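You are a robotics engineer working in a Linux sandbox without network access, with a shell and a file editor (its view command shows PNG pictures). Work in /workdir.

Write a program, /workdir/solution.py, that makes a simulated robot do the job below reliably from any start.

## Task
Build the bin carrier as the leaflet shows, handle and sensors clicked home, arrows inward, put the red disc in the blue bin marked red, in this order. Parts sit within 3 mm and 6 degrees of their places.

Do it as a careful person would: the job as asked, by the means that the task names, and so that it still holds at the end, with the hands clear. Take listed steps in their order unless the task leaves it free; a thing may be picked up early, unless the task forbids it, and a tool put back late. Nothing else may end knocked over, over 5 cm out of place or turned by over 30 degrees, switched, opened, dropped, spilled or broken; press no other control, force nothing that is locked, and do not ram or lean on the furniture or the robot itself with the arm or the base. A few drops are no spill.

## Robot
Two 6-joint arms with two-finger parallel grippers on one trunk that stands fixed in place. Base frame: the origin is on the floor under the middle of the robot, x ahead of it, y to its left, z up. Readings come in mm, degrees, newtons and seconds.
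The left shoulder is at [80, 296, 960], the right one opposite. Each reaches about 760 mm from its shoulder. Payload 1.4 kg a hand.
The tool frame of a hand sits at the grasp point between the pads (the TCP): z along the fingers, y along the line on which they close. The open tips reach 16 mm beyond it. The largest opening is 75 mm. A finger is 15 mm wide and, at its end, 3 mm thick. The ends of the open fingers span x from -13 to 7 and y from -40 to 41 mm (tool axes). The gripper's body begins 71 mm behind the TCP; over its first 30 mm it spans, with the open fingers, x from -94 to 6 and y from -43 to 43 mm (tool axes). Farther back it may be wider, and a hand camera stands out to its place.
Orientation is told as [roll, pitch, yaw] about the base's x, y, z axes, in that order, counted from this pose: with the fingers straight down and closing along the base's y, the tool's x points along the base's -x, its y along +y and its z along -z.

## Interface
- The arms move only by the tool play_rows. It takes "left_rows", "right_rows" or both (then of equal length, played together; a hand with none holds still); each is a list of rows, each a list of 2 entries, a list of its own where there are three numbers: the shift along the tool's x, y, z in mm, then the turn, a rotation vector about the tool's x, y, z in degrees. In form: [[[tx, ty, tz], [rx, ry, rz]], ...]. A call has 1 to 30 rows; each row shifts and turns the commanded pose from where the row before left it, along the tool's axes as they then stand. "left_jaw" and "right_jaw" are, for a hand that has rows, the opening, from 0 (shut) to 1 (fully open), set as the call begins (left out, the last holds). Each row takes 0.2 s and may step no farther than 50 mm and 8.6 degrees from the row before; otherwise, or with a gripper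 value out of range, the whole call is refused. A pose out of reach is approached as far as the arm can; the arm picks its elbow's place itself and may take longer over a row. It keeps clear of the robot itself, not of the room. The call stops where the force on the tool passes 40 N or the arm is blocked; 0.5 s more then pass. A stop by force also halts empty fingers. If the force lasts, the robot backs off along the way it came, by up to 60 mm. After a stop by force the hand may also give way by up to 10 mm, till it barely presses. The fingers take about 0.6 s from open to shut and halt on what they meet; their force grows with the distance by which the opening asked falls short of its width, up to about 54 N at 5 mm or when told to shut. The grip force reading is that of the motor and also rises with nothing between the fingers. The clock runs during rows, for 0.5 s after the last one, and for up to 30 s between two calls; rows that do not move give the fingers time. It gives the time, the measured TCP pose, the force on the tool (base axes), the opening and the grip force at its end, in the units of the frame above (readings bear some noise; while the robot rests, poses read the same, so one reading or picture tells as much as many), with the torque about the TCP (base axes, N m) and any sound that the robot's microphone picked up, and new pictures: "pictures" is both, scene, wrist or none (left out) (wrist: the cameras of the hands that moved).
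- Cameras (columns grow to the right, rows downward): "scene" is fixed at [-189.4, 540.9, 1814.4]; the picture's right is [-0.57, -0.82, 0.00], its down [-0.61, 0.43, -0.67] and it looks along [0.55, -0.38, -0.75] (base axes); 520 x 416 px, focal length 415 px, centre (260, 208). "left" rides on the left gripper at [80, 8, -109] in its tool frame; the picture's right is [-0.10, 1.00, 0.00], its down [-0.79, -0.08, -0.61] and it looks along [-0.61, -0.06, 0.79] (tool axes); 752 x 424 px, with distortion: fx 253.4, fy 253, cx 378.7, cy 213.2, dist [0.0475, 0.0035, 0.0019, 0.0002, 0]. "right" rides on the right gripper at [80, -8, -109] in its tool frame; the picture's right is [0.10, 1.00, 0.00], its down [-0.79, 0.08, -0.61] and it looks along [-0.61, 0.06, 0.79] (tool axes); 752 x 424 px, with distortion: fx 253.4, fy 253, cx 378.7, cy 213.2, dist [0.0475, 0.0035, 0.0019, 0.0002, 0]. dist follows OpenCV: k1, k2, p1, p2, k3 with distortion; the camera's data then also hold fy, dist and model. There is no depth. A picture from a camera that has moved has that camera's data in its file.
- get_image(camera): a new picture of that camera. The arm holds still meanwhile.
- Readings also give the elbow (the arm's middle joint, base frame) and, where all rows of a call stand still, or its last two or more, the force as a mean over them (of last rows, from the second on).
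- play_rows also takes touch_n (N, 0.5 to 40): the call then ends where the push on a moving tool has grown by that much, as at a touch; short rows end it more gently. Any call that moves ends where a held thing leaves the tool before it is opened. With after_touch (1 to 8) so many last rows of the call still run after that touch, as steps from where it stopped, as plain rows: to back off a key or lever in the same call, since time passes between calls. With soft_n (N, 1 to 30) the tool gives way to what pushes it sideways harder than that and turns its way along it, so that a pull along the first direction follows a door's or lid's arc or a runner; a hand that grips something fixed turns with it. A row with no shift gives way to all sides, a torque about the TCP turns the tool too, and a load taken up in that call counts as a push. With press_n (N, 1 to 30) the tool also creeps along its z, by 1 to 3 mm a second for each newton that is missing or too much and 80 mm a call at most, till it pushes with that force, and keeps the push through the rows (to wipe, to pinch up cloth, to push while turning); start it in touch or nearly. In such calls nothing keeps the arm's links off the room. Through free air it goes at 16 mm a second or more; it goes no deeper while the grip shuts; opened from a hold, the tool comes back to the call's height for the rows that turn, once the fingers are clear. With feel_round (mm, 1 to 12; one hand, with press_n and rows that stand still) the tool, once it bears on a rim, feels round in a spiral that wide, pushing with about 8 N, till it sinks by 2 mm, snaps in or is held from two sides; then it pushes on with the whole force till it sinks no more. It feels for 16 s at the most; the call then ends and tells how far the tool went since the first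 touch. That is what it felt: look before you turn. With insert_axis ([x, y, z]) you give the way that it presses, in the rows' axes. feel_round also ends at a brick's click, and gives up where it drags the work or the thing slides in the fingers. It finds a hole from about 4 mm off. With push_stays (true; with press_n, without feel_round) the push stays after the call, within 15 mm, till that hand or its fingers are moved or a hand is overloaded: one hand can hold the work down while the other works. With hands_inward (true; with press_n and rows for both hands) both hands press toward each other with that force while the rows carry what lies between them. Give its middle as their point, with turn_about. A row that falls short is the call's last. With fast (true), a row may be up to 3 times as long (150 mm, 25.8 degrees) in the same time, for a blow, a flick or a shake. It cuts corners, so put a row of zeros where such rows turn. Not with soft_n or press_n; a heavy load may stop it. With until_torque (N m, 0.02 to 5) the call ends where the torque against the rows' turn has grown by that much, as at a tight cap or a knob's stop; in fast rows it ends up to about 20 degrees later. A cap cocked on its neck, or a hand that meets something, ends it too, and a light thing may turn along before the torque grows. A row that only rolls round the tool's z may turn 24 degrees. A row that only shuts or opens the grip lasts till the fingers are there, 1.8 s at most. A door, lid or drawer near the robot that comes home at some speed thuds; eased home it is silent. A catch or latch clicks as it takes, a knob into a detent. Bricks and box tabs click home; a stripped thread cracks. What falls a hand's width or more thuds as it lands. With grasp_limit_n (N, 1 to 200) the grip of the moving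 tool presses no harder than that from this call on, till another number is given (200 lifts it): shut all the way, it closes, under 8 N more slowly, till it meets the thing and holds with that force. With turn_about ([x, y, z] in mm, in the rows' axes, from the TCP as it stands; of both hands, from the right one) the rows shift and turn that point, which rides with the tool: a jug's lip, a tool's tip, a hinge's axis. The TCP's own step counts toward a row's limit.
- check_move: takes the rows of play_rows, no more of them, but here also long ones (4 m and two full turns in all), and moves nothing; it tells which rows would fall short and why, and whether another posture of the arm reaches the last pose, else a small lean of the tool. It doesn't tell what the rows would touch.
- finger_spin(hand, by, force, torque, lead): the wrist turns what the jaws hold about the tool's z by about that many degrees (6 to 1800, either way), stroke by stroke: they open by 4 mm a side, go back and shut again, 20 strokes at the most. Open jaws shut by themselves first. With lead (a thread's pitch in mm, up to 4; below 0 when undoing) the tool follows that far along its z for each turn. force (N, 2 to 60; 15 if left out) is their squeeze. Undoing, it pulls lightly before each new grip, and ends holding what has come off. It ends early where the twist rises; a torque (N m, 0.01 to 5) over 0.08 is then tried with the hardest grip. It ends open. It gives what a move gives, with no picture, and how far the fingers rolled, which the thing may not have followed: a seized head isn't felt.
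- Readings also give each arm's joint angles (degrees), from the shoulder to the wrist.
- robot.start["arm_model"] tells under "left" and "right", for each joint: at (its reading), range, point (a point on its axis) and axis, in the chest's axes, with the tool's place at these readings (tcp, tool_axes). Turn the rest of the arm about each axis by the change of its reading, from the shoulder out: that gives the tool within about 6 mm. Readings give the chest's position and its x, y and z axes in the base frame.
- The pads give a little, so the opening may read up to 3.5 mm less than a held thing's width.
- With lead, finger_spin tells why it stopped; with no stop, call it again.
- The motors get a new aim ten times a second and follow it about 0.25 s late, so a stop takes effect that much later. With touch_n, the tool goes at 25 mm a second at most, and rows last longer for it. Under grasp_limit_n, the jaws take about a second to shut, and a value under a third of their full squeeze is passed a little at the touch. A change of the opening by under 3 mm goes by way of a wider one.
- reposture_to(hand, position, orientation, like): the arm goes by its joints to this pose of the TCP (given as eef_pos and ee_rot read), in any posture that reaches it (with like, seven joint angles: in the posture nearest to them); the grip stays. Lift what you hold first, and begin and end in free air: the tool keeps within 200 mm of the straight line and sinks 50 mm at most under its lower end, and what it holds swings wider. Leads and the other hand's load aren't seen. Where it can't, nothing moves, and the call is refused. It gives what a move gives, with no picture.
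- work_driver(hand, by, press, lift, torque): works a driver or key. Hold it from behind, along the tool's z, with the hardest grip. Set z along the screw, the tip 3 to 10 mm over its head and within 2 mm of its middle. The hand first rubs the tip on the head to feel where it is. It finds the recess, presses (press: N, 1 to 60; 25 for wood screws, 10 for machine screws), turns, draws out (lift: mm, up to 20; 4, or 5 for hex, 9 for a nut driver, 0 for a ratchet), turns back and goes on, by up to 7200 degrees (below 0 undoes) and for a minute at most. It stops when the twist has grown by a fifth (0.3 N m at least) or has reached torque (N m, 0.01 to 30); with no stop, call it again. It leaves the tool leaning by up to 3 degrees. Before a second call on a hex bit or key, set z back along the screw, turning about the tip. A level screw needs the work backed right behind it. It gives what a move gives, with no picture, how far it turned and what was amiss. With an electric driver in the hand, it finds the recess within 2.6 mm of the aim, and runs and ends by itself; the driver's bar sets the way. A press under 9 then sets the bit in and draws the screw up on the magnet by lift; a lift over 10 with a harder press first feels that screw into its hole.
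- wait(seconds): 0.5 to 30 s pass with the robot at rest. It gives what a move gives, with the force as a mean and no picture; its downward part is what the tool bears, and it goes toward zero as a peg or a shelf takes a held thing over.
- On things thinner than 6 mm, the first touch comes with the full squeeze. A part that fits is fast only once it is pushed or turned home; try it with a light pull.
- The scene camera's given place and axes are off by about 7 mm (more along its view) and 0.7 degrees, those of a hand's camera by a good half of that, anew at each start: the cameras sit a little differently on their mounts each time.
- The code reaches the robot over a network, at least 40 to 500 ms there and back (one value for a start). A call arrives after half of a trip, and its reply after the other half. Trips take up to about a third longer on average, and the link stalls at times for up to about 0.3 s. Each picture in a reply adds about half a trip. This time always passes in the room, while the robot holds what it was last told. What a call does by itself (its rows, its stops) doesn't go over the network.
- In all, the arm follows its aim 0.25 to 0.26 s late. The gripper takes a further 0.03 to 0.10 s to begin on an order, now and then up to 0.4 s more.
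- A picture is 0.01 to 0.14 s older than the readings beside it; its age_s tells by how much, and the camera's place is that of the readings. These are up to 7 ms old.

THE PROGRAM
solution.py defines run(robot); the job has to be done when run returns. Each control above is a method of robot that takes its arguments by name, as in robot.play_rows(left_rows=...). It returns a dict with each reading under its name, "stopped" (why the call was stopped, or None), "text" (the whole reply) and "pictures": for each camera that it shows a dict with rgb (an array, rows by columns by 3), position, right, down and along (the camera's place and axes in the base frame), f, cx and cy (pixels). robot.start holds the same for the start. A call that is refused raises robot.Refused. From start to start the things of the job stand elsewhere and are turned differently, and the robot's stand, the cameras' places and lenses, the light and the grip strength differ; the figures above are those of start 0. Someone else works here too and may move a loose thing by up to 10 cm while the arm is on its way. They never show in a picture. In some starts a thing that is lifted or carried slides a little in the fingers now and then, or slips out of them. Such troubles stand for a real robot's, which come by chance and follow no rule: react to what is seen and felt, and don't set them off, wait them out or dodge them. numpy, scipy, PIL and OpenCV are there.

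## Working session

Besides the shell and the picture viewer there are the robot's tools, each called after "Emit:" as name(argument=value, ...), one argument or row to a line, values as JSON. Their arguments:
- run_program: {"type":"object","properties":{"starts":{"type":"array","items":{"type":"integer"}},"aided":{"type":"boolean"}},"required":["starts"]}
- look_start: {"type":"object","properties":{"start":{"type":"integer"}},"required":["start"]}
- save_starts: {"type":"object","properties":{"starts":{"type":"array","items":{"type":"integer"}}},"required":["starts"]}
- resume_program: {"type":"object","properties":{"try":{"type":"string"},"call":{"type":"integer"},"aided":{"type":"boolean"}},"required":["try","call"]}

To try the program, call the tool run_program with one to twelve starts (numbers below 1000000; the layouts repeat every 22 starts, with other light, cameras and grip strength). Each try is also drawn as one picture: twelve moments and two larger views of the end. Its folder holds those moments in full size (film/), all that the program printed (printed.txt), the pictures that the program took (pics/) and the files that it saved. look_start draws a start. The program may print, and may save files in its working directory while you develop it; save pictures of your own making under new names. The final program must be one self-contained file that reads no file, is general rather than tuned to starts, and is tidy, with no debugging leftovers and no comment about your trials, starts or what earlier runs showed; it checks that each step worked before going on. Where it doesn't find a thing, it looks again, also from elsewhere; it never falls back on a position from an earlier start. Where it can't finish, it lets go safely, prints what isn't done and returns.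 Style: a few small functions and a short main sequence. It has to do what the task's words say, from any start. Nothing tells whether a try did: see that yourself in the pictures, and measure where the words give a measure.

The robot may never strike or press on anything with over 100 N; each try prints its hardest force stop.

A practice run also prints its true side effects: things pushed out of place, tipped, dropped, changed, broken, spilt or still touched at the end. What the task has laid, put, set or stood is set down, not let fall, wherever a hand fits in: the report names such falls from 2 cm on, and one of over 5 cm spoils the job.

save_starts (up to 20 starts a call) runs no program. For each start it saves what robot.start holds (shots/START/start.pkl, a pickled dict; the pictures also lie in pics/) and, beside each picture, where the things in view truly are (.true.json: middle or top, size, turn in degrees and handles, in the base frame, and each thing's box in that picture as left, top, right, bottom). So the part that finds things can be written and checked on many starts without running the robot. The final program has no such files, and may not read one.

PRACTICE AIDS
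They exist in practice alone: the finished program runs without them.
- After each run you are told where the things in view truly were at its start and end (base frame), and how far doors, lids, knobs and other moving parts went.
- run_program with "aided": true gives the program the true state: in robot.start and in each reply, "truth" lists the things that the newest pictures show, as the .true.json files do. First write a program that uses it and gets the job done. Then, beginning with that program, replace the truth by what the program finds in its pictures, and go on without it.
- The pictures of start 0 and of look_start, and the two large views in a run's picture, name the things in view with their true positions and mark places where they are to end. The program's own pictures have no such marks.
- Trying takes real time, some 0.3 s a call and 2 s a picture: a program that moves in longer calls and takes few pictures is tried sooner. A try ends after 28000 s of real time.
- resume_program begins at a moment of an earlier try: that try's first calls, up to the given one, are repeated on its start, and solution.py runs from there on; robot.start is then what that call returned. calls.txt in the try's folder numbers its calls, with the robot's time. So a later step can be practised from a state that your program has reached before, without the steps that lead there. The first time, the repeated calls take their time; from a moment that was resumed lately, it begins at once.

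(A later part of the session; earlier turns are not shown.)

```bash
cd /workdir && cat src/80_work*
```

```text
# ---------------------------------------------------------------- choosing grips

Move = collections.namedtuple("Move", "ease arm part grip source place")


def ease(bench, arm, part, grip, pose, turns):
    """How well a hand gets at a part at a pose (below 0: not at all), and that pose turned to suit the hand."""
    best = -np.inf, pose
    for twin in sorted((pose @ frame(yaw=turn) for turn in turns), key=lambda twin: -twin[0, 0]):
        hand = twin @ grip.pose
        score = min(arm.margin(hand), arm.margin(raised(hand, 30)), 12) / 4
        if score > best[0]:
            score = min(score, clearance([hand_body(grip.width + 12).at(hand)], bench.resting(but=part)))
            best = max(best, (score, twin), key=lambda option: option[0])
    return best


def best_move(bench, part, source, place):
    """The easiest way to take a part from a pose to another in one grip."""
    moves = []
    for arm, grip in itertools.product(bench.arms, part.grips):
        (there, start), (here, end) = (ease(bench, arm, part, grip, pose, part.twins) for pose in (source, place))
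        moves.append(Move(min(there, here), arm, part, grip, start, end))
    return max(moves, key=lambda move: move.ease)


def free_spots(bench, part):
    """Poses on the plate at which a part can lie for a while."""
    spots = (bench.plate.pose @ frame(GUIDE_X, y, yaw=yaw) for yaw in (0, 45, -45, 90, -90) for y in (0, -124, 124))
    return (spot for spot in spots if clearance([part.at(spot)], bench.resting(but=part)) > 5)


def plan_shield(bench, shield, seat):
    """The shield's move to its seat; a bin that stands in the fingers' way is first put back in its row."""
    grip = shield.grips[0]
    hand = hand_body(grip.width + shield.opening).at(shield.pose @ grip.pose)
    row = [shield.pose @ frame(-BIN_TO_SHIELD, BIN_PITCH * k) for k in (-1, 0, 1)]
    for part in bench.bins():
        if clearance([hand], [part]) < 3:
            spot = max(row, key=lambda pose: clearance([part.at(pose)], bench.resting(but=part)))
            return best_move(bench, part, part.pose, spot)
    return Move(0, bench.left, shield, grip, shield.pose, seat)


def plan(bench, kind, seat):
    """The next move toward a seat: straight there, or else to a free spot of the plate for a new grip."""
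    parts = bench.all(kind)
    part = parts[0]
    if kind is SHIELD:
        return plan_shield(bench, part, seat)
    on_plate = abs(part.centre()[1] - bench.plate.centre()[1]) < 210
    best = max((best_move(bench, one, one.pose, seat) for one in parts[:1 if on_plate else None]),
               key=lambda move: move.ease)
    for spot in free_spots(bench, part):
        if best.ease < 1:
            first, second = best_move(bench, part, part.pose, spot), best_move(bench, part, spot, seat)
            best = max(best, first._replace(ease=min(first.ease, second.ease) - 1), key=lambda move: move.ease)
    if best.ease < -3:
        raise Trouble("no way to get at the " + kind.name)
    return best


# ---------------------------------------------------------------- taking and letting go

def approach(bench, arm, part, grip):
    """Opens the fingers just above a part, and looks whether it is still there."""
    arm.jaw(grip.width + part.opening)
    bench.travel(arm, arm.reaching(raised(part.pose @ grip.pose, part.hover)))
    bench.look(arm)
    if part.sign and part.doubt is RESTING and not part.is_sure():
        raise Trouble(f"the {part.name} is not where it was")


def check_neighbours(bench, arm):
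    """A part beside the hand that has been moved may now be in the fingers' way."""
    for part in bench.resting():
        is_near = norm((part.centre() - arm.pose[:3, 3])[:2]) < part.radius + 70
        if is_near and part.sign and part.doubt is RESTING and part.is_gone():
            part.doubt = ASKEW
            find_again(bench, part)
            raise Trouble(f"the {part.name} has been moved")


def pinch(arm, part, grip):
    """Goes down to a grip and closes the fingers."""
    arm.settle(arm.reaching(raised(part.pose @ grip.pose, part.hover - 10)), 2.5)
    arm.settle(arm.reaching(part.pose @ grip.pose))
    arm.jaw(0)
    if abs(arm.width - grip.width) > 3 or arm.is_empty():
        raise Trouble(f"the fingers missed the {part.name}")


def pick(bench, arm, part, grip):
    """Grips a part, lifts it and looks how it sits in the fingers."""
    approach(bench, arm, part, grip)
    check_neighbours(bench, arm)
    pinch(arm, part, grip)
    bench.look(arm)
    arm.hold(part, inv(part.pose) @ arm.pose)
    arm.taken = arm.pose
    if part.name == SHIELD.name:
        lift_shield(bench, arm)
    else:
        arm.move(raised(arm.pose, 25), 15)
        bench.look(arm)


def release(arm):
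    """Eases off, opens the fingers and draws them clear."""
    hover, arm.held = (arm.held or Part).hover, None
    arm.move(arm.pose)
    arm.jaw(min(arm.width + 12, 75))
    arm.move(arm.reaching(arm.pose @ frame(z=-1.1 * hover)), 15)


def free_hands(bench):
    """Sets whatever is held down where it was taken from, and lets go."""
    for arm in bench.arms:
        if arm.held and not arm.is_empty():
            bench.travel(arm, arm.reaching(raised(arm.taken, 50)))
            arm.move(arm.taken, 8)
        if arm.held or arm.pose[2, 3] < DECK + 100:
            release(arm)


# ---------------------------------------------------------------- seating parts

PROBES = [(0, 0), (0, 0), (0, 1), (0, -1), (1, 0), (-1, 0), (1, 2), (-1, -2), (-1, 2), (1, -2), (2, 0), (-2, 0)]


def bring(bench, arm, seat):
    """Takes the held part above its seat. A bin goes low along the front of the shield, so that it can't fall far."""
    part = arm.held
    stops = [raised(seat, part.entry + 40)]
    if part in bench.bins():
        way = max(min(part.pose[1, 3], 290) - seat[1, 3], 1)
        stops = [seat @ frame(-25, aside, 64) for aside in np.arange(0, way, 130)[::-1]]
    for stop in stops:
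        bench.travel(arm, arm.reaching(stop, arm.grip))


def dab(arm, goal, sunk=-np.inf):
    """Sets the held part down lightly, again and again, till it lands right on a pose or sinks below it."""
    part, aim = arm.held, raised(goal, -5)
    for count, gain in enumerate((.7, .6, .5, .4, .4, .4, .4, 0)):
        arm.play([arm.aim_for(raised(aim, 9) @ arm.grip), arm.aim_for(aim @ arm.grip, (0, 0, -1))], 4)
        misses = part.offsets(goal)
        if misses[:, 2].max() < sunk or part.astray(goal) < part.play * (1 + count / 6):
            break
        aim = nudged(aim, -gain * misses.mean(0) * (1, 1, 0), gain * gap(part.pose, goal)[1])
    return aim


def engage(arm, goal):
    """Lands the held part on its pins or guides at a pose, and presses; tells whether it went in."""
    part, aim = arm.held, dab(arm, goal, -3)
    for force in (15, 25) if part.snaps else [3]:
        arm.move(aim @ arm.grip, 8, (0, 0, -force))
        if "snap" in arm.heard:
            return True
    return not part.snaps and part.offsets(goal)[:, 2].max() < -3.5


def lower(bench, arm, seat):
    """Lets the engaged part down on its seat; tells whether it got there."""
    part = arm.held
    if part.entry > 15:
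        arm.settle(raised(seat, part.entry - 12) @ arm.grip)
        bench.look(arm)
        if part.astray(seat) > 5:
            return False
    aim = dab(arm, seat)
    if part.offsets(seat)[:, 2].max() > 2:
        arm.move(aim @ arm.grip, 8, (0, 0, -6))
    return part.offsets(seat)[:, 2].mean() < 3 and part.astray(seat) < 4.5


def insert(bench, arm, seat, look):
    """Brings the held part home on its seat, trying a little to each side if it doesn't go in."""
    part, arm.heard = arm.held, ""
    bring(bench, arm, seat)
    look(arm)
    for shift in (0.5 + 0.8 * part.play) * np.array(PROBES):
        arm.settle(raised(seat, part.entry + 8) @ arm.grip, 3, 2)
        look(arm)
        if part.snaps and part.offsets(seat)[:, 2].max() < 2:
            return
        if engage(arm, nudged(seat, (*shift, part.entry))) and (part.snaps or lower(bench, arm, seat)):
            return
    raise Trouble(f"the {part.name} does not go in")


def lay(bench, arm, place):
    """Sets the held part down where nothing has to fit."""
    bench.travel(arm, arm.reaching(raised(place, arm.held.hover), arm.grip))
    bench.look(arm)
    for height, within in [(arm.held.hover / 2, 2.5), (0, 1.8)]:
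        arm.settle(arm.reaching(raised(place, height), arm.grip), within)


def tip_over(bench, arm, grip):
    """Stands the held guide on its edge and lets go, so that it turns by a quarter."""
    poses = (spot @ frame(z=8, roll=roll) for spot in free_spots(bench, arm.held) for roll in (60, -60))
    _, place = max((ease(bench, arm, arm.held, grip, pose, [0]) for pose in poses), key=lambda option: option[0])
    lay(bench, arm, place)
    release(arm)


# ---------------------------------------------------------------- the shield

def squared(grip):
    """A grip on the shield as the pads force it: flat between them."""
    lean = np.degrees(np.arctan2(-grip[1, 2], -grip[2, 2]))
    return tool(0, grip[1, 3], grip[2, 3], lean, -90)


def lift_shield(bench, arm):
    """Eases the shield's tray within reach, draws the shield out, and turns it round high over the bins."""
    stand = arm.held.pose
    arm.hold(arm.held, squared(arm.grip))
    ways = (way for way in range(35) if arm.margin(nudged(stand, (-way, 0, 14), (0, -1.5, 0)) @ arm.grip) > 0)
    way = next(ways, 35)
    for part in bench.bins():
        part.pose = nudged(part.pose, (-way, 0, 0))
    for height, tries in [(0, 6), (0, 2), (8, 2), (16, 2), (24, 2), (32, 2), (45, 2), (100, 2)]:
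        arm.settle(arm.reaching(nudged(stand, (-way, 0, height)), arm.grip), 3, tries)
        bench.look(arm)
    if stand[0, 0] > 0:
        for pose in (raised(arm.held.pose, 80), frame(440, 330, 1070), frame(420, 20, 1070, yaw=180)):
            bench.travel(arm, arm.reaching(pose, arm.grip))


def watch_shield(bench, arm):
    """The holding hand sees the shield edge on, so the other hand looks how it sits in the fingers."""
    shield, watcher, trials = arm.held, bench.other(arm), []
    watcher.jaw(0)
    bench.travel(watcher, bench.plate.pose @ tool(-20, -120, 170, 45, 25))
    bench.look(arm)
    view = bench.look(watcher)
    for turn, drop in SLIDES:
        for aside in (0, -8, 8, -16, 16):
            pose = nudged(arm.pose @ frame(pitch=turn / 2) @ inv(arm.grip), (0, aside, -drop))
            trials.append(shield.at(pose, (2, 6, 6, 3, .5, .3)))
            fit([view], trials[-1:], bench.resting() + arm.bodies(arm.pose)[:1])
        best = max(trials, key=Body.score)
        if best.support > 0.7:
            break
    if best.support > 0.4:
        arm.hold(shield, squared(inv(best.pose) @ arm.pose))


# ---------------------------------------------------------------- the plate

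def slide_plate(bench, holds, goal):
    """Slides the plate to a pose with both hands; `holds` are their poses on it."""
    plate, force = bench.plate, 6.0
    for _ in range(40):
        spots = np.array([[hold[:2, 3], arm.pose[:2, 3]] for arm, hold in holds.items()])
        (own, true), middle = spots[1] - spots[0], spots.mean(0)
        yaw = np.degrees(np.arctan2(*true[::-1]) - np.arctan2(*own[::-1]))
        before, plate.pose = plate.pose, frame(*middle[1], DECK, yaw=yaw) @ frame(*-middle[0])
        ways = {arm: gap(plate.pose @ hold, goal @ hold)[0] for arm, hold in holds.items()}
        longest = max(map(norm, ways.values()))
        if longest < 6:
            return
        force = np.clip(force + 0.12 * (10 - norm(gap(before, plate.pose)[0])), 3, 18)
        ahead = line(plate.pose, goal, 20)[0]
        play_together({arm: arm.aim_for(ahead @ hold, force * ways[arm] / longest) for arm, hold in holds.items()})


def draw_plate(bench):
    """Draws the plate near by two of its pins, so that both arms reach all over it.

    It is turned a little if the left hand could not otherwise roll far enough to set the shield in.
    From then on, all else is measured against it.
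    """
    goal = frame(388, np.clip(bench.plate.pose[1, 3], -20, -8), DECK, yaw=min(bench.left.errors[5] + 3, 0))
    holds = {arm: tool(GUIDE_X - 39, -186 * arm.sign, 20, 18) for arm in bench.arms}
    for attempt in range(4):
        try:
            for arm, hold in holds.items():
                approach(bench, arm, bench.plate, Grip(hold, 6))
                pinch(arm, bench.plate, Grip(hold, 6))
            slide_plate(bench, holds, goal)
            for arm in bench.arms:
                release(arm)
                bench.look(arm)
            if bench.plate.is_sure() and bench.plate.pose[0, 3] < 408:
                bench.plate.doubt = FIXED
                return
        except Trouble as trouble:
            print("Trying again:", trouble)
        free_hands(bench)
        find_again(bench, bench.plate, attempt)
    raise Trouble("the plate could not be drawn near")


# ---------------------------------------------------------------- the job

def carry(bench, move, seat):
    """Takes a part to its seat, or to a spot on the way there, and lets go."""
    _, arm, part, grip, part.pose, place = move
    bench.park(bench.other(arm))
    pick(bench, arm, part, grip)
    if part.name == GUIDE.name and arm.width < 20.7:
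        tip_over(bench, arm, grip)
        raise Trouble("the guide lay on its side")
    if part.entry and np.allclose(place[:3, 3], seat[:3, 3], atol=1):
        insert(bench, arm, place, bench.look if part.sign else functools.partial(watch_shield, bench))
    else:
        lay(bench, arm, place)
    release(arm)
    part.pose, part.doubt = place, RESTING


def is_home(bench, part, seat):
    """Looks whether a part sits on a seat."""
    if norm(gap(part.pose, seat)[0]) > 50:
        return False
    arm = min(bench.arms, key=lambda arm: norm(gap(arm.pose, seat)[0]))
    bench.park(bench.other(arm))
    bench.travel(arm, arm.reaching(tool(bench.plate.pose[0, 3] - 50, seat[1, 3], DECK + 115, 10)))
    bench.look(arm)
    if not part.is_sure():
        find_again(bench, part)
    gaps = (gap(part.pose, seat @ frame(yaw=turn)) for turn in part.twins)
    return any(norm(shift) < part.slack and norm(turn) < 2 * part.slack for shift, turn in gaps)


def install(bench, kind, seat):
    """Carries a part of a kind to a seat till it is seen to sit there."""
    part, lost = bench.all(kind)[0], False
    for attempt in range(10):
        try:
            if lost:
                free_hands(bench)
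                find_again(bench, part, attempt - 1)
            if is_home(bench, part, seat):
                return part.loose or bench.mount(part)
            move = plan(bench, kind, seat)
            part, lost = move.part, False
            carry(bench, move, seat)
        except Trouble as trouble:
            print("Trying again:", trouble)
            lost = True
    raise Trouble(f"the {kind.name} could not be put in its place")


def check_bins(bench):
    """Looks whether the bins still stand within the tolerance, and puts right one that doesn't."""
    for kind, seat in BIN_STEPS:
        bench.all(kind)[0].slack = TOLERANCE
        install(bench, kind, bench.plate.pose @ seat)


def run(robot):
    bench, steps = Bench(robot), STEPS
    try:
        take_stock(bench)
        draw_plate(bench)
        for kind, seat in STEPS:
            install(bench, kind, bench.plate.pose @ seat)
            steps = steps[1:]
        check_bins(bench)
    except (Trouble, robot.Refused) as trouble:
        print(f"Stopped: {trouble}. Not done:", ", ".join(kind.name for kind, _ in steps) or "the bins' last check")
    with contextlib.suppress(Trouble, robot.Refused):
        free_hands(bench)
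        for arm in bench.arms:
            bench.park(arm)
```

```bash
cd /workdir && cat src/10_base.py src/20_shape.py src/30_models.py src/35_parts.py
```

```text
"""Builds the bin carrier of the leaflet and lays the red disc in the red bin.

Every part is found by fitting its edges in the hand cameras' pictures, and is
steered onto its place by comparing it with the plate in the same picture.
Units: mm, degrees, newtons. Poses are 4 x 4 matrices in the base frame.
"""
import collections
import contextlib
import copy
import functools
import itertools

import cv2
import numpy as np
from scipy.optimize import least_squares
from scipy.spatial import ConvexHull
from scipy.spatial.transform import Rotation

inv, norm = np.linalg.inv, np.linalg.norm


class Trouble(Exception):
    """A step did not work."""


# ---------------------------------------------------------------- poses

def frame(x=0, y=0, z=0, roll=0, pitch=0, yaw=0):
    pose = np.eye(4)
    pose[:3, :3] = Rotation.from_euler("xyz", [roll, pitch, yaw], degrees=True).as_matrix()
    pose[:3, 3] = x, y, z
    return pose


def tool(x, y, z, lean=0, yaw=0, roll=0):
    """A hand's pose: fingers down, leaning away from the camera by `lean`."""
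    return frame(x, y, z, roll, -lean, yaw) @ np.diag([-1.0, 1, -1, 1])


def nudged(pose, shift=(0, 0, 0), turn=(0, 0, 0)):
    """The pose shifted, and turned about its own origin, in base axes."""
    out = pose.copy()
    out[:3, :3] = Rotation.from_rotvec(turn, degrees=True).as_matrix() @ pose[:3, :3]
    out[:3, 3] += shift
    return out


def raised(pose, height):
    return nudged(pose, (0, 0, height))


def gap(start, end):
    """The shift and the turn that nudge one pose into another."""
    turn = Rotation.from_matrix(end[:3, :3] @ start[:3, :3].T).as_rotvec(degrees=True)
    return end[:3, 3] - start[:3, 3], turn


def line(start, end, step):
    """Poses along the straight way to `end`, at most `step` mm and a fifth as many degrees apart."""
    shift, turn = gap(start, end)
    count = int(max(norm(shift), 5 * norm(turn)) / step) + 1
    return [nudged(start, shift * k / count, turn * k / count) for k in range(1, count + 1)]


def apply(pose, points):
    return np.asarray(points, float) @ pose[:3, :3].T + pose[:3, 3]


def yaw_of(pose):
    return np.degrees(np.arctan2(pose[1, 0], pose[0, 0]))


def tilt_of(pose):
    return np.degrees(np.arccos(np.clip(pose[2, 2], -1, 1)))


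def unit(vectors):
    return vectors / (norm(vectors, axis=-1, keepdims=True) + 1e-9)


# ---------------------------------------------------------------- shapes

FIXED = (1e-3,) * 6
GREY = np.ones(3) / 3
COLOURS = {"red": (1, -.5, -.5), "green": (-1, 1, 0), "blue": (-.5, -.5, 1), "yellow": (.5, .5, -1),
           "white": GREY, "black": -GREY, "steel": (0, 0, 0)}


class Solid:
    """A convex piece of one colour, with sample points along its edges."""

    def __init__(self, corners, colour, step=3.0, hides=True, creases=False, on="steel"):
        self.corners = corners = np.array(corners, float)
        self.style, hull = (colour, step, hides, creases, on), ConvexHull(corners)
        self.planes = np.unique(hull.equations.round(5), axis=0) if hides else np.zeros((0, 4))
        self.contrast = np.subtract(COLOURS[colour], COLOURS[on])
        rows = []
        for face, neighbours in enumerate(hull.neighbors if step else []):
            for k, other in enumerate(neighbours):
                one, two = hull.equations[[face, other], :3]
                a, b = corners[np.delete(hull.simplices[face], k)]
                if face < other and one @ two < 0.9999 and norm(b - a) > 0.5:
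                    count = int(np.ceil(norm(b - a) / step))
                    rows += [np.r_[a + (b - a) * (i + .5) / count, unit(b - a), one, two, self.contrast,
                                   creases and one @ two < 0.3] for i in range(count)]
        self.samples = np.array(rows).reshape(-1, 16)

    def at(self, pose):
        return Solid(apply(pose, self.corners), *self.style)


class Body:
    """A shape at a pose; `doubt` is how far off the pose may be (x, y, z, and turns about them)."""

    def __init__(self, name, solids):
        self.name, self.pose, self.doubt = name, None, FIXED
        self.support, self.seen, self.missed = 0.0, 0, 0
        self.shape(solids)

    def shape(self, solids):
        self.solids = solids
        self.samples = np.vstack([solid.samples for solid in solids])
        self.corners = np.vstack([solid.corners for solid in solids])
        points = np.vstack([np.r_[solid.corners, solid.samples[:, :3]] for solid in solids
                            if np.ptp(solid.corners[:, 2]) > 0.1])
        self.points = points[np.unique(points // 6, axis=0, return_index=True)[1]]
        self.middle = (self.corners.min(0) + self.corners.max(0)) / 2
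        self.radius = norm(self.corners - self.middle, axis=1).max()

    def at(self, pose, doubt=FIXED):
        twin = copy.copy(self)
        twin.pose, twin.doubt = pose, doubt
        return twin

    def centre(self):
        return apply(self.pose, self.middle)

    def is_sure(self):
        """Whether the last fit found enough of the edges."""
        return self.seen > 25 and self.support > 0.57 - self.seen / 2500

    def is_gone(self):
        """Whether the last fit missed most of the edges that should show."""
        return not self.is_sure() and self.missed > max(self.seen, 25)

    def score(self):
        return self.seen * self.support

    def bottom(self):
        return apply(self.pose, self.corners)[:, 2].min()

    def distance(self, points):
        """How near some points come, told up to 30 mm; inside the body it is below 0."""
        points = apply(inv(self.pose), points)
        points = points[(np.abs(points - self.middle) < np.ptp(self.corners, axis=0) / 2 + 30).all(1)]
        hulls = [solid.planes for solid in self.solids if len(solid.planes) and len(points)]
        return min([30.0] + [(points @ planes[:, :3].T + planes[:, 3]).max(1).min() for planes in hulls])


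def clearance(movers, obstacles):
    """The least distance between two groups of bodies, told up to 30 mm."""
    least = 30.0
    for one, other in itertools.product(movers, obstacles):
        if norm(one.centre() - other.centre()) < one.radius + other.radius + least:
            least = min(least, *(a.distance(apply(b.pose, b.points)) for a, b in [(one, other), (other, one)]))
    return least


def prism(outline, low, high):
    return [(x, y, z) for x, y in outline for z in (low, high)]


def box(xs, ys, zs):
    return list(itertools.product(xs, ys, zs))


def circle(x, y, radius, count=12):
    angles = np.arange(count) * 2 * np.pi / count
    return np.c_[x + radius * np.cos(angles), y + radius * np.sin(angles)]


def rounded(half_x, half_y, radius, y=0):
    """The outline of a rectangle with round corners."""
    return [(sx * (half_x - radius + radius * np.cos(a)), y + sy * (half_y - radius + radius * np.sin(a)))
            for sx in (-1, 1) for sy in (-1, 1) for a in np.radians([0, 45, 90])]


def mark(outline, z, colour, on="steel", step=2.0):
    """A flat mark on a level face."""
    return Solid(prism(outline, z, z + 0.05), colour, step, hides=False, on=on)


def stripe(x, y, half_x=8, half_y=30):
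    return np.array(list(itertools.product((x - half_x, x + half_x), (y - half_y, y + half_y))))


BENCH, TRAY, DECK = 850.0, 856.0, 862.0
BIN_PITCH, BIN_TO_SHIELD = 137, 117
BAYS = {"red": 124.0, "white": 0.0, "green": -124.0}
GUIDE_X, GUIDE_YS, SENSOR_X, HANDLE_X, SLOT_X = 10.6, (-186.0, -62.0, 62.0, 186.0), -66.4, -90.4, 88.6


def plate_shape():
    solids = [Solid(box((-101, 101), (-199, 199), (-9, 0)), "steel", 8, hides=False, creases=True)]
    solids += [Solid(box((73.3, 77.5), (-170, 170), (0, 6)), "steel", 0)]
    solids += [mark(stripe(18.6, y), 0, colour) for colour, y in BAYS.items()]
    solids += [Solid(box((83, 94), (side * 157.3, side * 177.8), (0, 39)), "black") for side in (-1, 1)]
    pins = [(GUIDE_X + dx, y, 3, 10.5) for y in GUIDE_YS for dx in (-35, 35)]
    pins += [(SENSOR_X, y + dy, 2, 5.7) for y in BAYS.values() for dy in (-9, 9)]
    pins += [(HANDLE_X, y, 3, 8) for y in (-45, 45)]
    return solids + [Solid(prism(circle(x, y, r), 0, h), "black", 2, hides=False) for x, y, r, h in pins]


@functools.lru_cache
def hand_body(width):
    sections = [(16, -8, -0.4, -0.2, 2.3), (0, -25, 1, 0.4, 4.5), (-20, -48, 2, 2.2, 10.2),
                (-42, -85, 4, 7.5, 20.1), (-72, -94, 4, 8, 26)]
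    rings = [[(6, near, z), (6, back, z), (x, far, z), (x, back, z)] for z, x, near, far, back in sections]
    camera, palm = box((60, 118), (-30, 30), (-150, -95)), box((-94, 7), (-44, 44), (-130, -63))
    solids = [Solid(camera, "black", 0), Solid(palm, "black", 0)]
    for side, k in itertools.product((-1, 1), range(4)):
        corners = [(x, side * (y + 0.512 * width), z) for x, y, z in rings[k] + rings[k + 1]]
        solids.append(Solid(corners, "black", 2 if k < 3 else 0))
    return Body("hand", solids)


def guide_shape():
    outline = rounded(55, 11, 4.5)
    holes = [mark(circle(x, 0, 3.3), 20, "black", step=1.8) for x in (-35, 35)]
    return [Solid(prism(outline, 0, 20), "steel", 6), mark(outline, 20, "white", step=3)] + holes


def toppled_guide_shape():
    bar, _, *holes = guide_shape()
    flanks = frame(0, 10, 11, roll=90), frame(0, -10, 11, roll=-90)
    top = mark(stripe(0, 0, 53, 10), 22, "white", step=3)
    return [bar.at(flanks[0]), top] + [hole.at(flank) for hole in holes for flank in flanks]


def sensor_shape():
    arrow = mark([(6, 0), (-4.8, 5.4), (-4.8, -5.4)], 18, "black", "yellow")
    return [Solid(prism(rounded(7, 15, 2), 0.7, 18), "yellow", 2, creases=True), arrow]


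def handle_shape():
    bar = [(x, y, z + 33.7) for x, z in rounded(7.8, 6.3, 2) for y in (-53, 53)]
    return [Solid(bar, "black")] + [Solid(prism(rounded(7.8, 8.8, 2, y), 1, 28), "black") for y in (-45, 45)]


def disc_shape():
    return [Solid(prism(circle(0, 0, 19.6, 32), 0, 5.5), "red")]


def bin_shape(colour):
    profile = [(59, 2), (59, 68), (-50, 68), (-63, 41), (-63, 3)]
    pieces = [box((57, 59), (-45, 45), (2, 78)), box((57, 66.5), (-52.4, 52.4), (72, 78)),
              box((-44, 57.7), (-49.2, 49.2), (0, 1.2)), box((-66.4, -60), (-43.8, 43.8), (3.5, 41)),
              box((-60, -28), (-43, 43), (1, 2.5)) + box([-60], (-43, 43), [20])]
    for side in (-1, 1):
        pieces += [[(x, side * y, z) for x, z in profile for y in (42.5, 44.8)],
                   box((-48.5, 66.5), (side * 44, side * 52.4), (68.5, 77.4)),
                   box((-49, -46), (side * 44, side * 53), [74]) + box((-66, -63), (side * 43, side * 48), [41])]
    labels = [(prism(stripe(31.8, 0, 6.3), 1.25, 1.3), colour), (box((56.45, 56.5), (-30, 30), (43.3, 58.6)), colour),
              (box((-66.55, -66.5), (-31, 31), (12.6, 28.4)), "white")]
    return [Solid(piece, "blue", 4) for piece in pieces] + [Solid(*label, 3, False, on="blue") for label in labels]


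def shield_shape():
    return [Solid([(x, y, z + 50) for y, z in rounded(170, 50, 3) for x in (-1.5, 1.5)], "steel", 4)]


# ---------------------------------------------------------------- the parts and their places

TOLERANCE = 3.0
Grip = collections.namedtuple("Grip", "pose width")
Sign = collections.namedtuple("Sign", "colour height patches")


def grips(x, y, z, width, leans, yaws=(0,)):
    return [Grip(frame(yaw=yaw) @ tool(x, y, z, lean), width) for yaw in yaws for lean in leans]


class Part(Body):
    """A thing of the job."""

    sign = None      # the flat patches by which it is spotted from above
    level = TRAY     # the height of what it stands on at first
    twins = (0,)     # the turns about its upright that leave it the same
    grips = ()       # the hand's poses on it, the best first
    opening = 16     # how much wider than the part the fingers open
    hover = 32       # how far above their grip the fingers are clear of it
    weight = 0
    entry = 0        # how far above its seat it meets its pins, slots or guides
    play = 0.9       # how far off it may land there and still go in
    snaps = False    # whether it has to click home
    slack = 2.2      # how far from its seat it may end
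    loose = False    # whether it can still shift on its seat

    def __init__(self, name, solids, **traits):
        super().__init__(name, solids)
        vars(self).update(traits)
        self.base = self.corners[self.corners[:, 2] < 3]

    def offsets(self, pose):
        """How far the corners of the underside are from where they would be at a pose."""
        return apply(self.pose, self.base) - apply(pose, self.base)

    def astray(self, pose):
        """The largest of these offsets sideways."""
        return norm(self.offsets(pose)[:, :2], axis=1).max()


PLATE = Part("plate", plate_shape(), level=DECK,
             sign=Sign("green", 0, [(stripe(18.6, BAYS["green"]), 1), (stripe(18.6, BAYS["red"]), -1)]))
GUIDE = Part("guide", guide_shape(), twins=(0, 180), entry=12, grips=grips(-7, 0, 21, 22, (15, 25, 5, 33)),
             sign=Sign("white", 20, [(stripe(0, 0, 55, 11), 1), (circle(35, 0, 3.5), -2), (circle(-35, 0, 3.5), -2)]))
TOPPLED_GUIDE = Part("guide", toppled_guide_shape(), twins=(0, 180), entry=12, sign=GUIDE.sign,
                     grips=grips(-5, 0, 27, 20, (10, 20, 30)))
SHIELD = Part("shield", shield_shape(), twins=(0, 180), opening=30, hover=72, weight=2.7, entry=40, play=1.2, slack=2.8,
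              loose=True, grips=grips(70, 0, 62, 3, [-15], [-90]))
SENSOR = Part("sensor", sensor_shape(), entry=6, play=0.5, snaps=True,
              grips=grips(-5, 0, 21, 30, (10, 20, 28), (0, 180)) + grips(-5, 0, 21, 14, (10, 25), (90, -90)),
              sign=Sign("yellow", 12, [(stripe(0, 0, 10, 16), 1)]))
HANDLE = Part("handle", handle_shape(), twins=(0, 180), entry=9, play=0.6, snaps=True,
              grips=grips(-8, 0, 39, 16, (20, 10, 30), [90]), sign=Sign("black", 34, [(stripe(0, 0, 10, 54), 1)]))
BINS = {colour: Part(colour + " bin", bin_shape(colour), hover=40, weight=1, entry=20, loose=True,
                     grips=grips(-10, 47.5, 70, 10, (20, 30, 10)) + grips(-10, -47.5, 70, 10, (20, 30, 10)),
                     sign=Sign(colour, 51, [(stripe(56, 0), 1)])) for colour in BAYS}
DISC = Part("disc", disc_shape(), level=888, twins=range(0, 360, 45), hover=50, slack=40, loose=True,
            grips=grips(-3.6, 0, 16, 39, [10]), sign=Sign("red", 4, [(circle(0, 0, 20), 1)]))
DISC_POST = Part("post", [Solid(prism(circle(0, 0, 14, 24), -32, 0), "steel")])

BIN_STEPS = [(BINS[colour], frame(GUIDE_X, BAYS[colour])) for colour in ("green", "white", "red")]
STEPS = [*((GUIDE, frame(GUIDE_X, y)) for y in GUIDE_YS[::-1]),
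         (SHIELD, frame(SLOT_X, yaw=180)),
         *((SENSOR, frame(SENSOR_X, y)) for y in BAYS.values()),
         (HANDLE, frame(HANDLE_X)),
         *BIN_STEPS,
         (DISC, frame(GUIDE_X, BAYS["red"] + 4.5, 14, pitch=-17, yaw=90))]
```

```bash
cd /workdir && cat src/40_vision.py src/45_search.py src/50_kin.py; cat dev/log.py; cat dev/L.sh dev/S.sh dev/mk.sh
```

```text
# ---------------------------------------------------------------- vision

class View:
    """A hand camera's picture without distortion; `pose` is that of the hand which took it."""

    def __init__(self, picture, pose, mount, hand):
        self.pose, self.mount, self.hand, self.doubt = pose, mount, hand, FIXED
        self.lens = np.array([[picture["f"], 0, picture["cx"]], [0, picture["fy"], picture["cy"]], [0, 0, 1]])
        rgb = picture["rgb"].astype(np.float32)
        size = rgb.shape[1::-1]
        u, v = cv2.initUndistortRectifyMap(self.lens, np.array(picture["dist"], float), None, self.lens,
                                           size, cv2.CV_32FC1)
        self.rgb = cv2.remap(rgb, u, v, cv2.INTER_CUBIC, borderMode=cv2.BORDER_REPLICATE)
        self.valid = ((u > 2) & (v > 2) & (u < size[0] - 3) & (v < size[1] - 3)).astype(np.float32)
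        self.smooth = cv2.GaussianBlur(self.rgb, (0, 0), 0.7)

    def eye(self):
        return self.pose @ self.mount

    def project(self, points):
        local = apply(inv(self.eye()), points)
        return (local / np.maximum(local[..., 2:], 1e-2))[..., :2] @ self.lens[:2, :2] + self.lens[:2, 2]

    def hits(self, points, things):
        """For each solid of (pose, solids) things: how far along the sight lines it begins, and its colour."""
        eye, entries, colours = self.eye()[:3, 3], [], []
        for pose, solids in things:
            start, rays = apply(inv(pose), eye), (points - eye) @ pose[:3, :3]
            for solid in (solid for solid in solids if len(solid.planes)):
                slope = solid.planes[:, :3] @ rays.T + 1e-9
                cross = -(solid.planes[:, :3] @ start + solid.planes[:, 3])[:, None] / slope
                enter, leave = np.where(slope < 0, cross, 0).max(0), np.where(slope > 0, cross, np.inf).min(0)
                entries.append(np.where(enter < leave, enter, np.inf))
                colours.append(solid.contrast)
        return np.array(entries), np.array(colours)


def lookup(image, pixels):
    pixels = np.clip(pixels, -9, 9999).astype(np.float32)
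    return cv2.remap(image, pixels[..., 0], pixels[..., 1], cv2.INTER_LINEAR)


def visible_edges(view, body, others):
    """The edge samples that should show: point on the body, outward normal in the picture, contrast."""
    spot, along, one, two, contrast, crease = np.split(body.samples, [3, 6, 9, 12, 15], axis=1)
    eye = apply(inv(body.pose), view.eye()[:3, 3])
    sight = spot - eye
    front_one, front_two = (sight * one).sum(1) < 0, (sight * two).sum(1) < 0
    rim = front_one != front_two
    outward = unit(np.cross(sight, along))
    outward *= np.sign((outward * (one + two)).sum(1, keepdims=True) + 1e-9)
    beside = spot + outward * norm(sight, axis=1, keepdims=True) * 0.01
    points = apply(body.pose, spot)
    keep = rim | (front_one & front_two & (crease[:, 0] > 0))
    keep &= lookup(view.valid, view.project(points)[None])[0] > 0.99
    keep = np.flatnonzero(keep)
    things = [(other.pose, other.solids) for other in others] + [(view.pose, view.hand)]
    entries, colours = view.hits(apply(body.pose, np.r_[spot[keep], beside[keep]]), things)
    direct, past = np.split(entries, 2, axis=1)
    alike = unit(colours) @ unit(contrast[keep]).T > 0.99
    hidden = (direct < 0.998) | (rim[keep] & ((past < 0.93) | (alike & (past < np.inf))))
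    keep = keep[~hidden.any(0)]
    pixels = view.project(points[keep])
    normal = unit(view.project(apply(body.pose, spot[keep] + along[keep] * 0.1)) - pixels)[:, ::-1] * (1, -1)
    normal *= np.sign((normal * (view.project(apply(body.pose, beside[keep])) - pixels)).sum(1, keepdims=True))
    return spot[keep], normal, contrast[keep] * rim[keep, None]


def seek_edges(view, pixels, normal, contrast, reach):
    """For each sample: the offset along its normal of the likeliest edge, and how clear that is (0 to 1)."""
    steps = np.arange(-reach - 2, reach + 3)
    track = pixels[:, None] + normal[:, None] * steps[:, None]
    side = normal[:, None, ::-1] * (1, -1)
    strip = sum(lookup(view.smooth, track + side * k) for k in (-1, 0, 1)) / 3
    fall = strip[:, :-2] - strip[:, 2:]
    signed = np.einsum("nsc,nc->ns", fall, contrast)
    strength = np.where(contrast.any(1)[:, None], signed, np.abs(fall).mean(2))
    before, here, after = strength[:, :-2], strength[:, 1:-1], strength[:, 2:]
    clear = np.where((here >= before) & (here > after), np.maximum(here - 2, 0), 0)
    clear /= 8 + 0.08 * strip[:, 2:-2].mean(2)
    best = (np.sqrt(clear) * np.exp(-(steps[2:-2] / (reach + 1)) ** 2)).argmax(1)
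    at = np.arange(len(best)), best
    bend = np.minimum(before[at] - 2 * here[at] + after[at], -1e-6)
    return steps[2:-2][best] + np.clip((before[at] - after[at]) / (2 * bend), -.5, .5), np.tanh(clear[at])


def edge_equations(view, body, edges, reach):
    """Weighted linear equations that pull the body's edges onto those of the picture."""
    spot, normal, contrast = edges
    points = apply(body.pose, spot)
    pixels = view.project(points)
    offset, clear = seek_edges(view, pixels, normal, contrast, reach)
    slope = np.stack([((view.project(points + 0.01 * axis) - pixels) * normal).sum(1) * 100
                      for axis in np.eye(3)], axis=1)
    by_body, by_view = (np.c_[slope, np.radians(np.cross(points - thing.pose[:3, 3], slope))]
                        for thing in (body, view))
    return by_body, -by_view, offset, clear


def weakest_share(directions, found):
    """The share of the edges that were found, taken in the direction in which it is least."""
    directions = unit(directions)
    share = inv(directions.T @ directions + 0.5 * np.eye(2)) @ (directions.T * found) @ directions
    return np.linalg.eigvals(share).real.min()


def fit(views, bodies, others=(), reach=12):
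    """Moves views and bodies, within their doubts, till the edges agree; notes each body's support."""
    things = list(views) + list(bodies)
    first = [thing.pose for thing in things]
    stiffness = np.concatenate([thing.doubt for thing in things]) ** -2.0
    pairs = list(itertools.product(range(len(views)), range(len(views), len(things))))
    for count, reach in enumerate([r for r in (24, 24, 18, 12, 12, 8, 6, 4, 3, 2, 2) if r <= reach]):
        if count % 2 == 0:
            edges = [visible_edges(things[i], things[j], list(bodies) + list(others)) for i, j in pairs]
        rows = [np.zeros((0, len(stiffness) + 3))]
        for (i, j), found in zip(pairs, edges):
            if len(found[0]):
                block = np.zeros((len(found[0]), len(stiffness) + 3))
                block[:, 6 * j:6 * j + 6], block[:, 6 * i:6 * i + 6], block[:, -3], block[:, -2] = \
                    edge_equations(things[i], things[j], found, reach)
                block[:, -1] = j
                rows.append(block)
        rows = np.vstack(rows)
        slopes, offset, clear, owner = rows[:, :-3], rows[:, -3], rows[:, -2], rows[:, -1]
        back = np.concatenate([np.concatenate(gap(thing.pose, pose)) for thing, pose in zip(things, first)])
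        left = offset
        for spread in (0.7 * reach, 0.35 * reach, 0.25 * reach):
            weighted = slopes.T * clear / (1 + (left / spread) ** 2) / (0.5 * reach) ** 2
            step = np.linalg.solve(weighted @ slopes + np.diag(stiffness), weighted @ offset + stiffness * back)
            left = offset - slopes @ step
        for thing, change in zip(things, step.reshape(-1, 2, 3)):
            thing.pose = nudged(thing.pose, *change)
    for j, body in enumerate(bodies, len(views)):
        found = ((np.abs(left) < 1.2) & (clear > 0.25))[owner == j]
        body.seen, body.missed = found.sum(), (~found).sum()
        body.support = weakest_share(slopes[owner == j, 6 * j:6 * j + 2], found)


def colour_map(view, colour):
    """How much each pixel has of a colour; the hand and the picture's rim count as plain."""
    light = view.smooth.mean(2) + 20
    amount = np.maximum(view.smooth @ np.float32(COLOURS[colour]) / light - 0.25, 0)
    if colour in ("white", "black"):
        amount = np.log(light) * sum(COLOURS[colour])
    free = view.valid.copy()
    for solid in view.hand:
        outline = cv2.convexHull(view.project(apply(view.pose, solid.corners)).astype(np.int32))
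        cv2.fillConvexPoly(free, outline, 0)
    free = cv2.erode(free, np.ones((7, 7)))
    return ((amount - np.median(amount[free > 0])) * free).astype(np.float32)


def candidates(view, sign, around, span, turns, count):
    """The poses near `around` at which the picture, seen from above, best shows a part's flat sign."""
    colour, height, patches = sign
    amount, cell = colour_map(view, colour), 1.5
    corners = np.vstack([outline for outline, _ in patches])
    low = corners.min(0) - 8
    template = np.zeros(((corners.max(0) + 8 - low) / cell).astype(int)[::-1] + 1, np.float32)
    for outline, value in patches:
        cv2.fillConvexPoly(template, cv2.convexHull(np.int32(np.round((outline - low) / cell))), value)
    template = cv2.GaussianBlur(template - template.mean(), (0, 0), 1)
    size = np.array(template.shape[::-1]) + int(2 * span / cell)
    peaks = []
    for turn in turns:
        pose = around @ frame(yaw=turn)
        plane = inv(view.eye()) @ pose @ frame(*(low - span), height)
        above = cv2.warpPerspective(amount, view.lens @ (plane[:3, [0, 1, 3]] * (cell, cell, 1)), size,
                                    flags=cv2.WARP_INVERSE_MAP | cv2.INTER_LINEAR)
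        match = np.maximum(cv2.matchTemplate(above, template, cv2.TM_CCORR), 0)
        match = np.sqrt(match) * np.maximum(cv2.matchTemplate(above, template, cv2.TM_CCOEFF_NORMED), 0)
        for row, column in np.argwhere((match == cv2.dilate(match, np.ones((9, 9)))) & (match > 0.3 * match.max())):
            peaks.append((match[row, column], pose, column * cell - span, row * cell - span))
    poses = []
    for _, pose, x, y in sorted(peaks, key=lambda peak: -peak[0])[:40 * count]:
        pose = pose @ frame(x, y)
        if all(norm(pose[:3, 3] - other[:3, 3]) > 12 for other in poses):
            poses.append(pose)
    return poses[:count]


# ---------------------------------------------------------------- kinematics

UPPER, FORE, BEND, WRIST, PALM, CRANK = 264.0, 252.2, 13.76, 74.0, 166.0, 44.3
LIMITS = np.array([[-147, 172], [-87, 117], [BEND + 8, 174], [-87.5, 87.5], [3, 177], [-117, 117]])
SPRINGS = np.radians([80, 80, 80, 10, 10, 10]) * 1000


def forward(sign, joints):
    """The tool's pose for six joint angles; sign is 1 for the right arm and -1 for the left."""
    swing, shoulder, elbow, wrist, wave, roll = joints
    return (frame(60, -300 * sign, 960, yaw=sign * swing) @ frame(20, pitch=shoulder)
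            @ frame(z=UPPER, pitch=elbow - BEND) @ frame(z=FORE, pitch=wrist + BEND)
            @ frame(z=WRIST, roll=sign * (wave - 90)) @ frame(z=PALM, yaw=sign * roll) @ frame(CRANK))


def joints_for(sign, pose):
    """The joint angles of a pose; out of reach, the elbow's angle falls below its limit."""
    across, fingers = pose[:3, 0], pose[:3, 2]
    x, y, z = pose[:3, 3] - PALM * fingers - CRANK * across - (60, -300 * sign, 960)
    swing = np.arctan2(y, x)
    out, aside = np.array([np.cos(swing), np.sin(swing), 0]), np.array([-np.sin(swing), np.cos(swing), 0])
    pitch = np.arctan2(fingers @ out, fingers[2]) % (2 * np.pi)
    far, high = np.hypot(x, y) - 20 - WRIST * np.sin(pitch), z - WRIST * np.cos(pitch)
    cosine = (far ** 2 + high ** 2 - UPPER ** 2 - FORE ** 2) / (2 * UPPER * FORE)
    elbow = np.arccos(np.clip(cosine, -1, 1))
    shoulder = np.arctan2(far, high) - np.arctan2(FORE * np.sin(elbow), UPPER + FORE * np.cos(elbow))
    elbow += np.radians(BEND) - max(cosine - 1, 0)
    level = out * np.cos(pitch) - (0, 0, np.sin(pitch))
    roll = np.arctan2(np.cross(level, across) @ fingers, level @ across)
    wave = np.pi / 2 - sign * np.arcsin(np.clip(fingers @ aside, -1, 1))
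    return np.degrees([sign * swing, shoulder, elbow, pitch - shoulder - elbow, wave, sign * roll])


def joint_effects(sign, joints):
    """How the tool shifts and turns for one degree of each joint (a 6 x 6 matrix)."""
    here = forward(sign, joints)
    return np.array([np.concatenate(gap(here, forward(sign, joints + step))) for step in 0.01 * np.eye(6)]).T * 100



import pickle, time, sys, traceback
np.set_printoptions(precision=1, suppress=True, linewidth=250)
_LOG=open('log.txt','w'); _N=[0]; _B=[None]; _GOAL=[None]
def _f(a):
    if isinstance(a,np.ndarray) and a.shape==(4,4):
        R=a[:3,:3] if a[2,2]>-.2 else a[:3,:3]@np.diag([-1,1,-1])
        return '<'+' '.join('%.1f'%v for v in np.r_[a[:3,3],Rotation.from_matrix(R).as_euler('xyz',degrees=True)])+'>'
    if isinstance(a,np.ndarray) and a.ndim==0: return _f(float(a))
    if isinstance(a,(list,tuple,np.ndarray)): return '['+' '.join(map(_f,a))+']'
    if isinstance(a,(float,np.floating)): return '%.1f'%a
    if isinstance(a,Body): return a.name
    if isinstance(a,Arm): return a.side
    return str(a)
def log(*a): print(_N[0],*map(_f,a),file=_LOG,flush=True)
def _draw(view,bodies):
    im=(255*(np.clip(view.rgb,0,255)/255)**0.75).astype(np.uint8)
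    for b in bodies:
        spot,n,c=visible_edges(view,b,list(bodies))
        if not len(spot): continue
        px=view.project(apply(b.pose,spot)); off,cl=seek_edges(view,px,n,c,2)
        for p,o,k in zip(px,off,cl):
            cv2.circle(im,tuple(np.round(p*16).astype(int)),4,(0,255,0) if abs(o)<1.2 and k>.25 else (255,0,255),-1,cv2.LINE_AA,4)
    return im[::-1,::-1,::-1]
def _stack():
    f=sys._getframe(2); n=[]
    while f and f.f_code.co_name!='run':
        if f.f_code.co_name[0] not in '_<' and f.f_code.co_name not in ('play',): n.append(f.f_code.co_name)
        f=f.f_back
    return '.'.join(n[2::-1])
def _off(arm):
    if arm.held and _GOAL[0] is not None: return ['off',np.concatenate(gap(_GOAL[0],arm.held.pose))]
    return []
class Spy:
    def __init__(s,robot): s.r=robot; s.start=robot.start; s.Refused=robot.Refused; s.truth=None; s.last=robot.start
    def __getattr__(s,name):
        def call(**k):
            _N[0]+=1
            r=getattr(s.r,name)(**k)
            if k.get('pictures')=='wrist': s.pic=next(iter(r['pictures'].values())); s.truth=r.get('truth')
            odd=[t for t in r['text'].split('\n') if not t.startswith(('time_s','left','right','chest','head pan','stops so')) and t.strip()] if name!='get_image' else []
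            if odd or r.get('stopped'): log('!!',r.get('stopped'),str(odd)[:400])
            if 'time_s' in r: s.last=r
            return r
        return call
_note=Arm.note
def _spynote(self,reply):
    _note(self,reply)
    if _B[0] and 'view' not in _stack(): log('   ',_stack(),self.side[0],self.pose,'w',self.width,'F',reply[self.side+'_ft_force'],*_off(self))
Arm.note=_spynote
_init=Bench.__init__
def _spyinit(self,robot): _init(self,Spy(robot)); _B[0]=self
Bench.__init__=_spyinit
def _pack(p): return dict(name=p.name,pose=p.pose,own={k:v for k,v in vars(p).items() if k in ('doubt','level','free','home')},extra=[(s.corners,s.style) for s in p.solids[len(PLATE.solids):]] if p.name=='plate' else [])
def _unpack(d):
    K={k.name:k for k in [PLATE,GUIDE,SENSOR,HANDLE,DISC,DISC_POST,SHIELD,*BINS.values()]}
    p=K[d['name']].at(d['pose']); vars(p).update(d['own']); p.doubt=RESTING if p.doubt==RESTING else p.doubt
    if d['extra']: p.shape(p.solids+[Solid(c,*s) for c,s in d['extra']])
    return p
def state_of(b): return dict(arms=[{k:v for k,v in vars(a).items() if k!='robot'}|dict(held=b.parts.index(a.held) if a.held else None) for a in b.arms],parts=[_pack(p) for p in b.parts],n=_N[0],goal=_GOAL[0],own={k:v for k,v in vars(b).items() if k not in ('robot','parts','plate','arms','left','right')})
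def bench_of(st,robot):
    b=Bench.__new__(Bench); b.robot=robot; b.parts=[_unpack(d) for d in st['parts']]; vars(b).update(st['own'])
    b.plate=next((p for p in b.parts if p.name=='plate'),None); arms=[]
    for d in st['arms']:
        a=Arm.__new__(Arm); a.__dict__.update(d); a.robot=robot
        a.held=None if d['held'] is None else b.parts[d['held']]; arms.append(a)
    b.arms=b.right,b.left=tuple(arms)
    return b
_look=Bench.look
def _spylook(self,arm,*a,**k):
    before=state_of(self)
    try: v=_look(self,arm,*a,**k)
    finally: pickle.dump(dict(pic=self.robot.pic,before=before,after=state_of(self),truth=self.robot.truth,side=arm.side),open('v%03d.pkl'%_N[0],'wb'))
    log('  look',arm.side[0],'local',arm.local.ravel(),' '.join('%s:%.2f/%d'%(p.name[:2] if 'bin' not in p.name else p.name[0].upper(),p.support,p.seen) for p in self.parts if p.seen>8),*_off(arm),*(['grip',arm.grip] if arm.held else []))
    cv2.imwrite('v%03d.jpg'%_N[0],_draw(v,self.parts),[1,88])
    return v
Bench.look=_spylook
def _wrap(name,after):
    f=globals()[name]
    def _w(*a,**k):
        r=f(*a,**k); after(r,*a); return r
    globals()[name]=_w
def _planned(r,*a): _GOAL[0]=r.place; log('## PLAN t=%.0f cpu=%.0f'%(_B[0].robot.last.get('time_s',0),time.process_time()),*r)
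_wrap('plan',_planned)
_wrap('watch_shield',lambda r,b,arm:log('## WATCH',arm.grip,*_off(arm)))
_wrap('find_shield',lambda r,b,*a:[log('## FOUND',p.name,p.pose,'%.2f'%p.support) for p in b.parts if _N[0]<60])
def _homed(r,b,k,s):
    p=k; s=inv(b.plate.pose)@s; d=inv(b.plate.pose)@p.pose
    if norm(d[:3,3]-s[:3,3])<50: log('## HOME',r,p.name,d[:3,3]-s[:3,3],d,'%.2f/%d'%(p.support,p.seen))
_wrap('is_home',_homed)
_wrap('find_again',lambda r,b,*a:log('## REFOUND',b.parts[-1],b.parts[-1].pose,'%.2f/%d'%(b.parts[-1].support,b.parts[-1].seen)))
_wrap('least_squares',lambda r,*a:log('## CAL',r.cost,len(r.fun),r.x))
_print=print
def print(*a,**k):
    _print(*a,**k)
    if 'file' not in k: log('## PRINT',*a)
def resumed(robot):
    import base64
    st=pickle.loads(base64.b64decode(STATE)); _N[0]=st['n']; _GOAL[0]=st['goal']; _B[0]=bench_of(st,Spy(robot)); return _B[0]
_aim_for=Arm.aim_for
def _spyaim(self,pose,*a):
    if self.margin(pose)<-1:
        got=nudged(self.corrected(forward(self.sign,self.clipped(self.joints(pose))),self.errors),*self.local)
        log('## CLIP',_stack(),self.side[0],self.held or '',self.margin(pose),self.joints(pose),np.concatenate(gap(pose,got)))
    return _aim_for(self,pose,*a)
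Arm.aim_for=_spyaim
#!/bin/bash
# L.sh run.start from to
r=${1%.*}; s=${1#*.}
awk -v a=$2 -v b=$3 '$1>=a && $1<=b' /workdir/runs/$(printf %03d $r)_start$s/log.txt | sed 's/  */ /g; s/install_shield\.//; s/install\.//; s/-0\.0/0/g; s/\.0 / /g' | cut -c1-${4:-190}
#!/bin/bash
# summary of a run batch
for d in /workdir/runs/$(printf %03d $1)_start${2:-*}; do echo "== $(basename $d)"; python3 - $d <<'PY'
import sys,re
out=[];last=0
for l in open(sys.argv[1]+'/log.txt'):
    if 'head pan' in l: continue
    n=int(l.split()[0]) if l[0].isdigit() else last
    l=l.replace('-0.0','0').replace('.0 ',' ').strip()
    if '## HOME' in l:
        m=re.search(r'HOME (\w+) (\w+).*?(\[.*?\]).*> (\S+)',l); out.append('%s%s+%d%s%s'%('' if m[1]=='True' else 'NOT ',m[2][:3],n-last,m[3],m[4][1:4])); last=n
    elif '## CAL' in l: out.append(' '.join(l.split()[2:5]))
    elif '## PRINT' in l or '## CLIP' in l or ('## REFOUND' in l and 'disc' not in l) or ('!!' in l and "['heard: snap']" not in l): out.append('\n   '+l[:130]+'\n  ')
print('  ',' '.join(out).replace('\n   \n','\n')[:1500])
PY
done
#!/bin/bash
# usage: mk.sh [dev files...]  -> solution.py = src/* + dev files
cd /workdir; cat src/*.py "$@" > solution.py; python3 -m py_compile solution.py
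```

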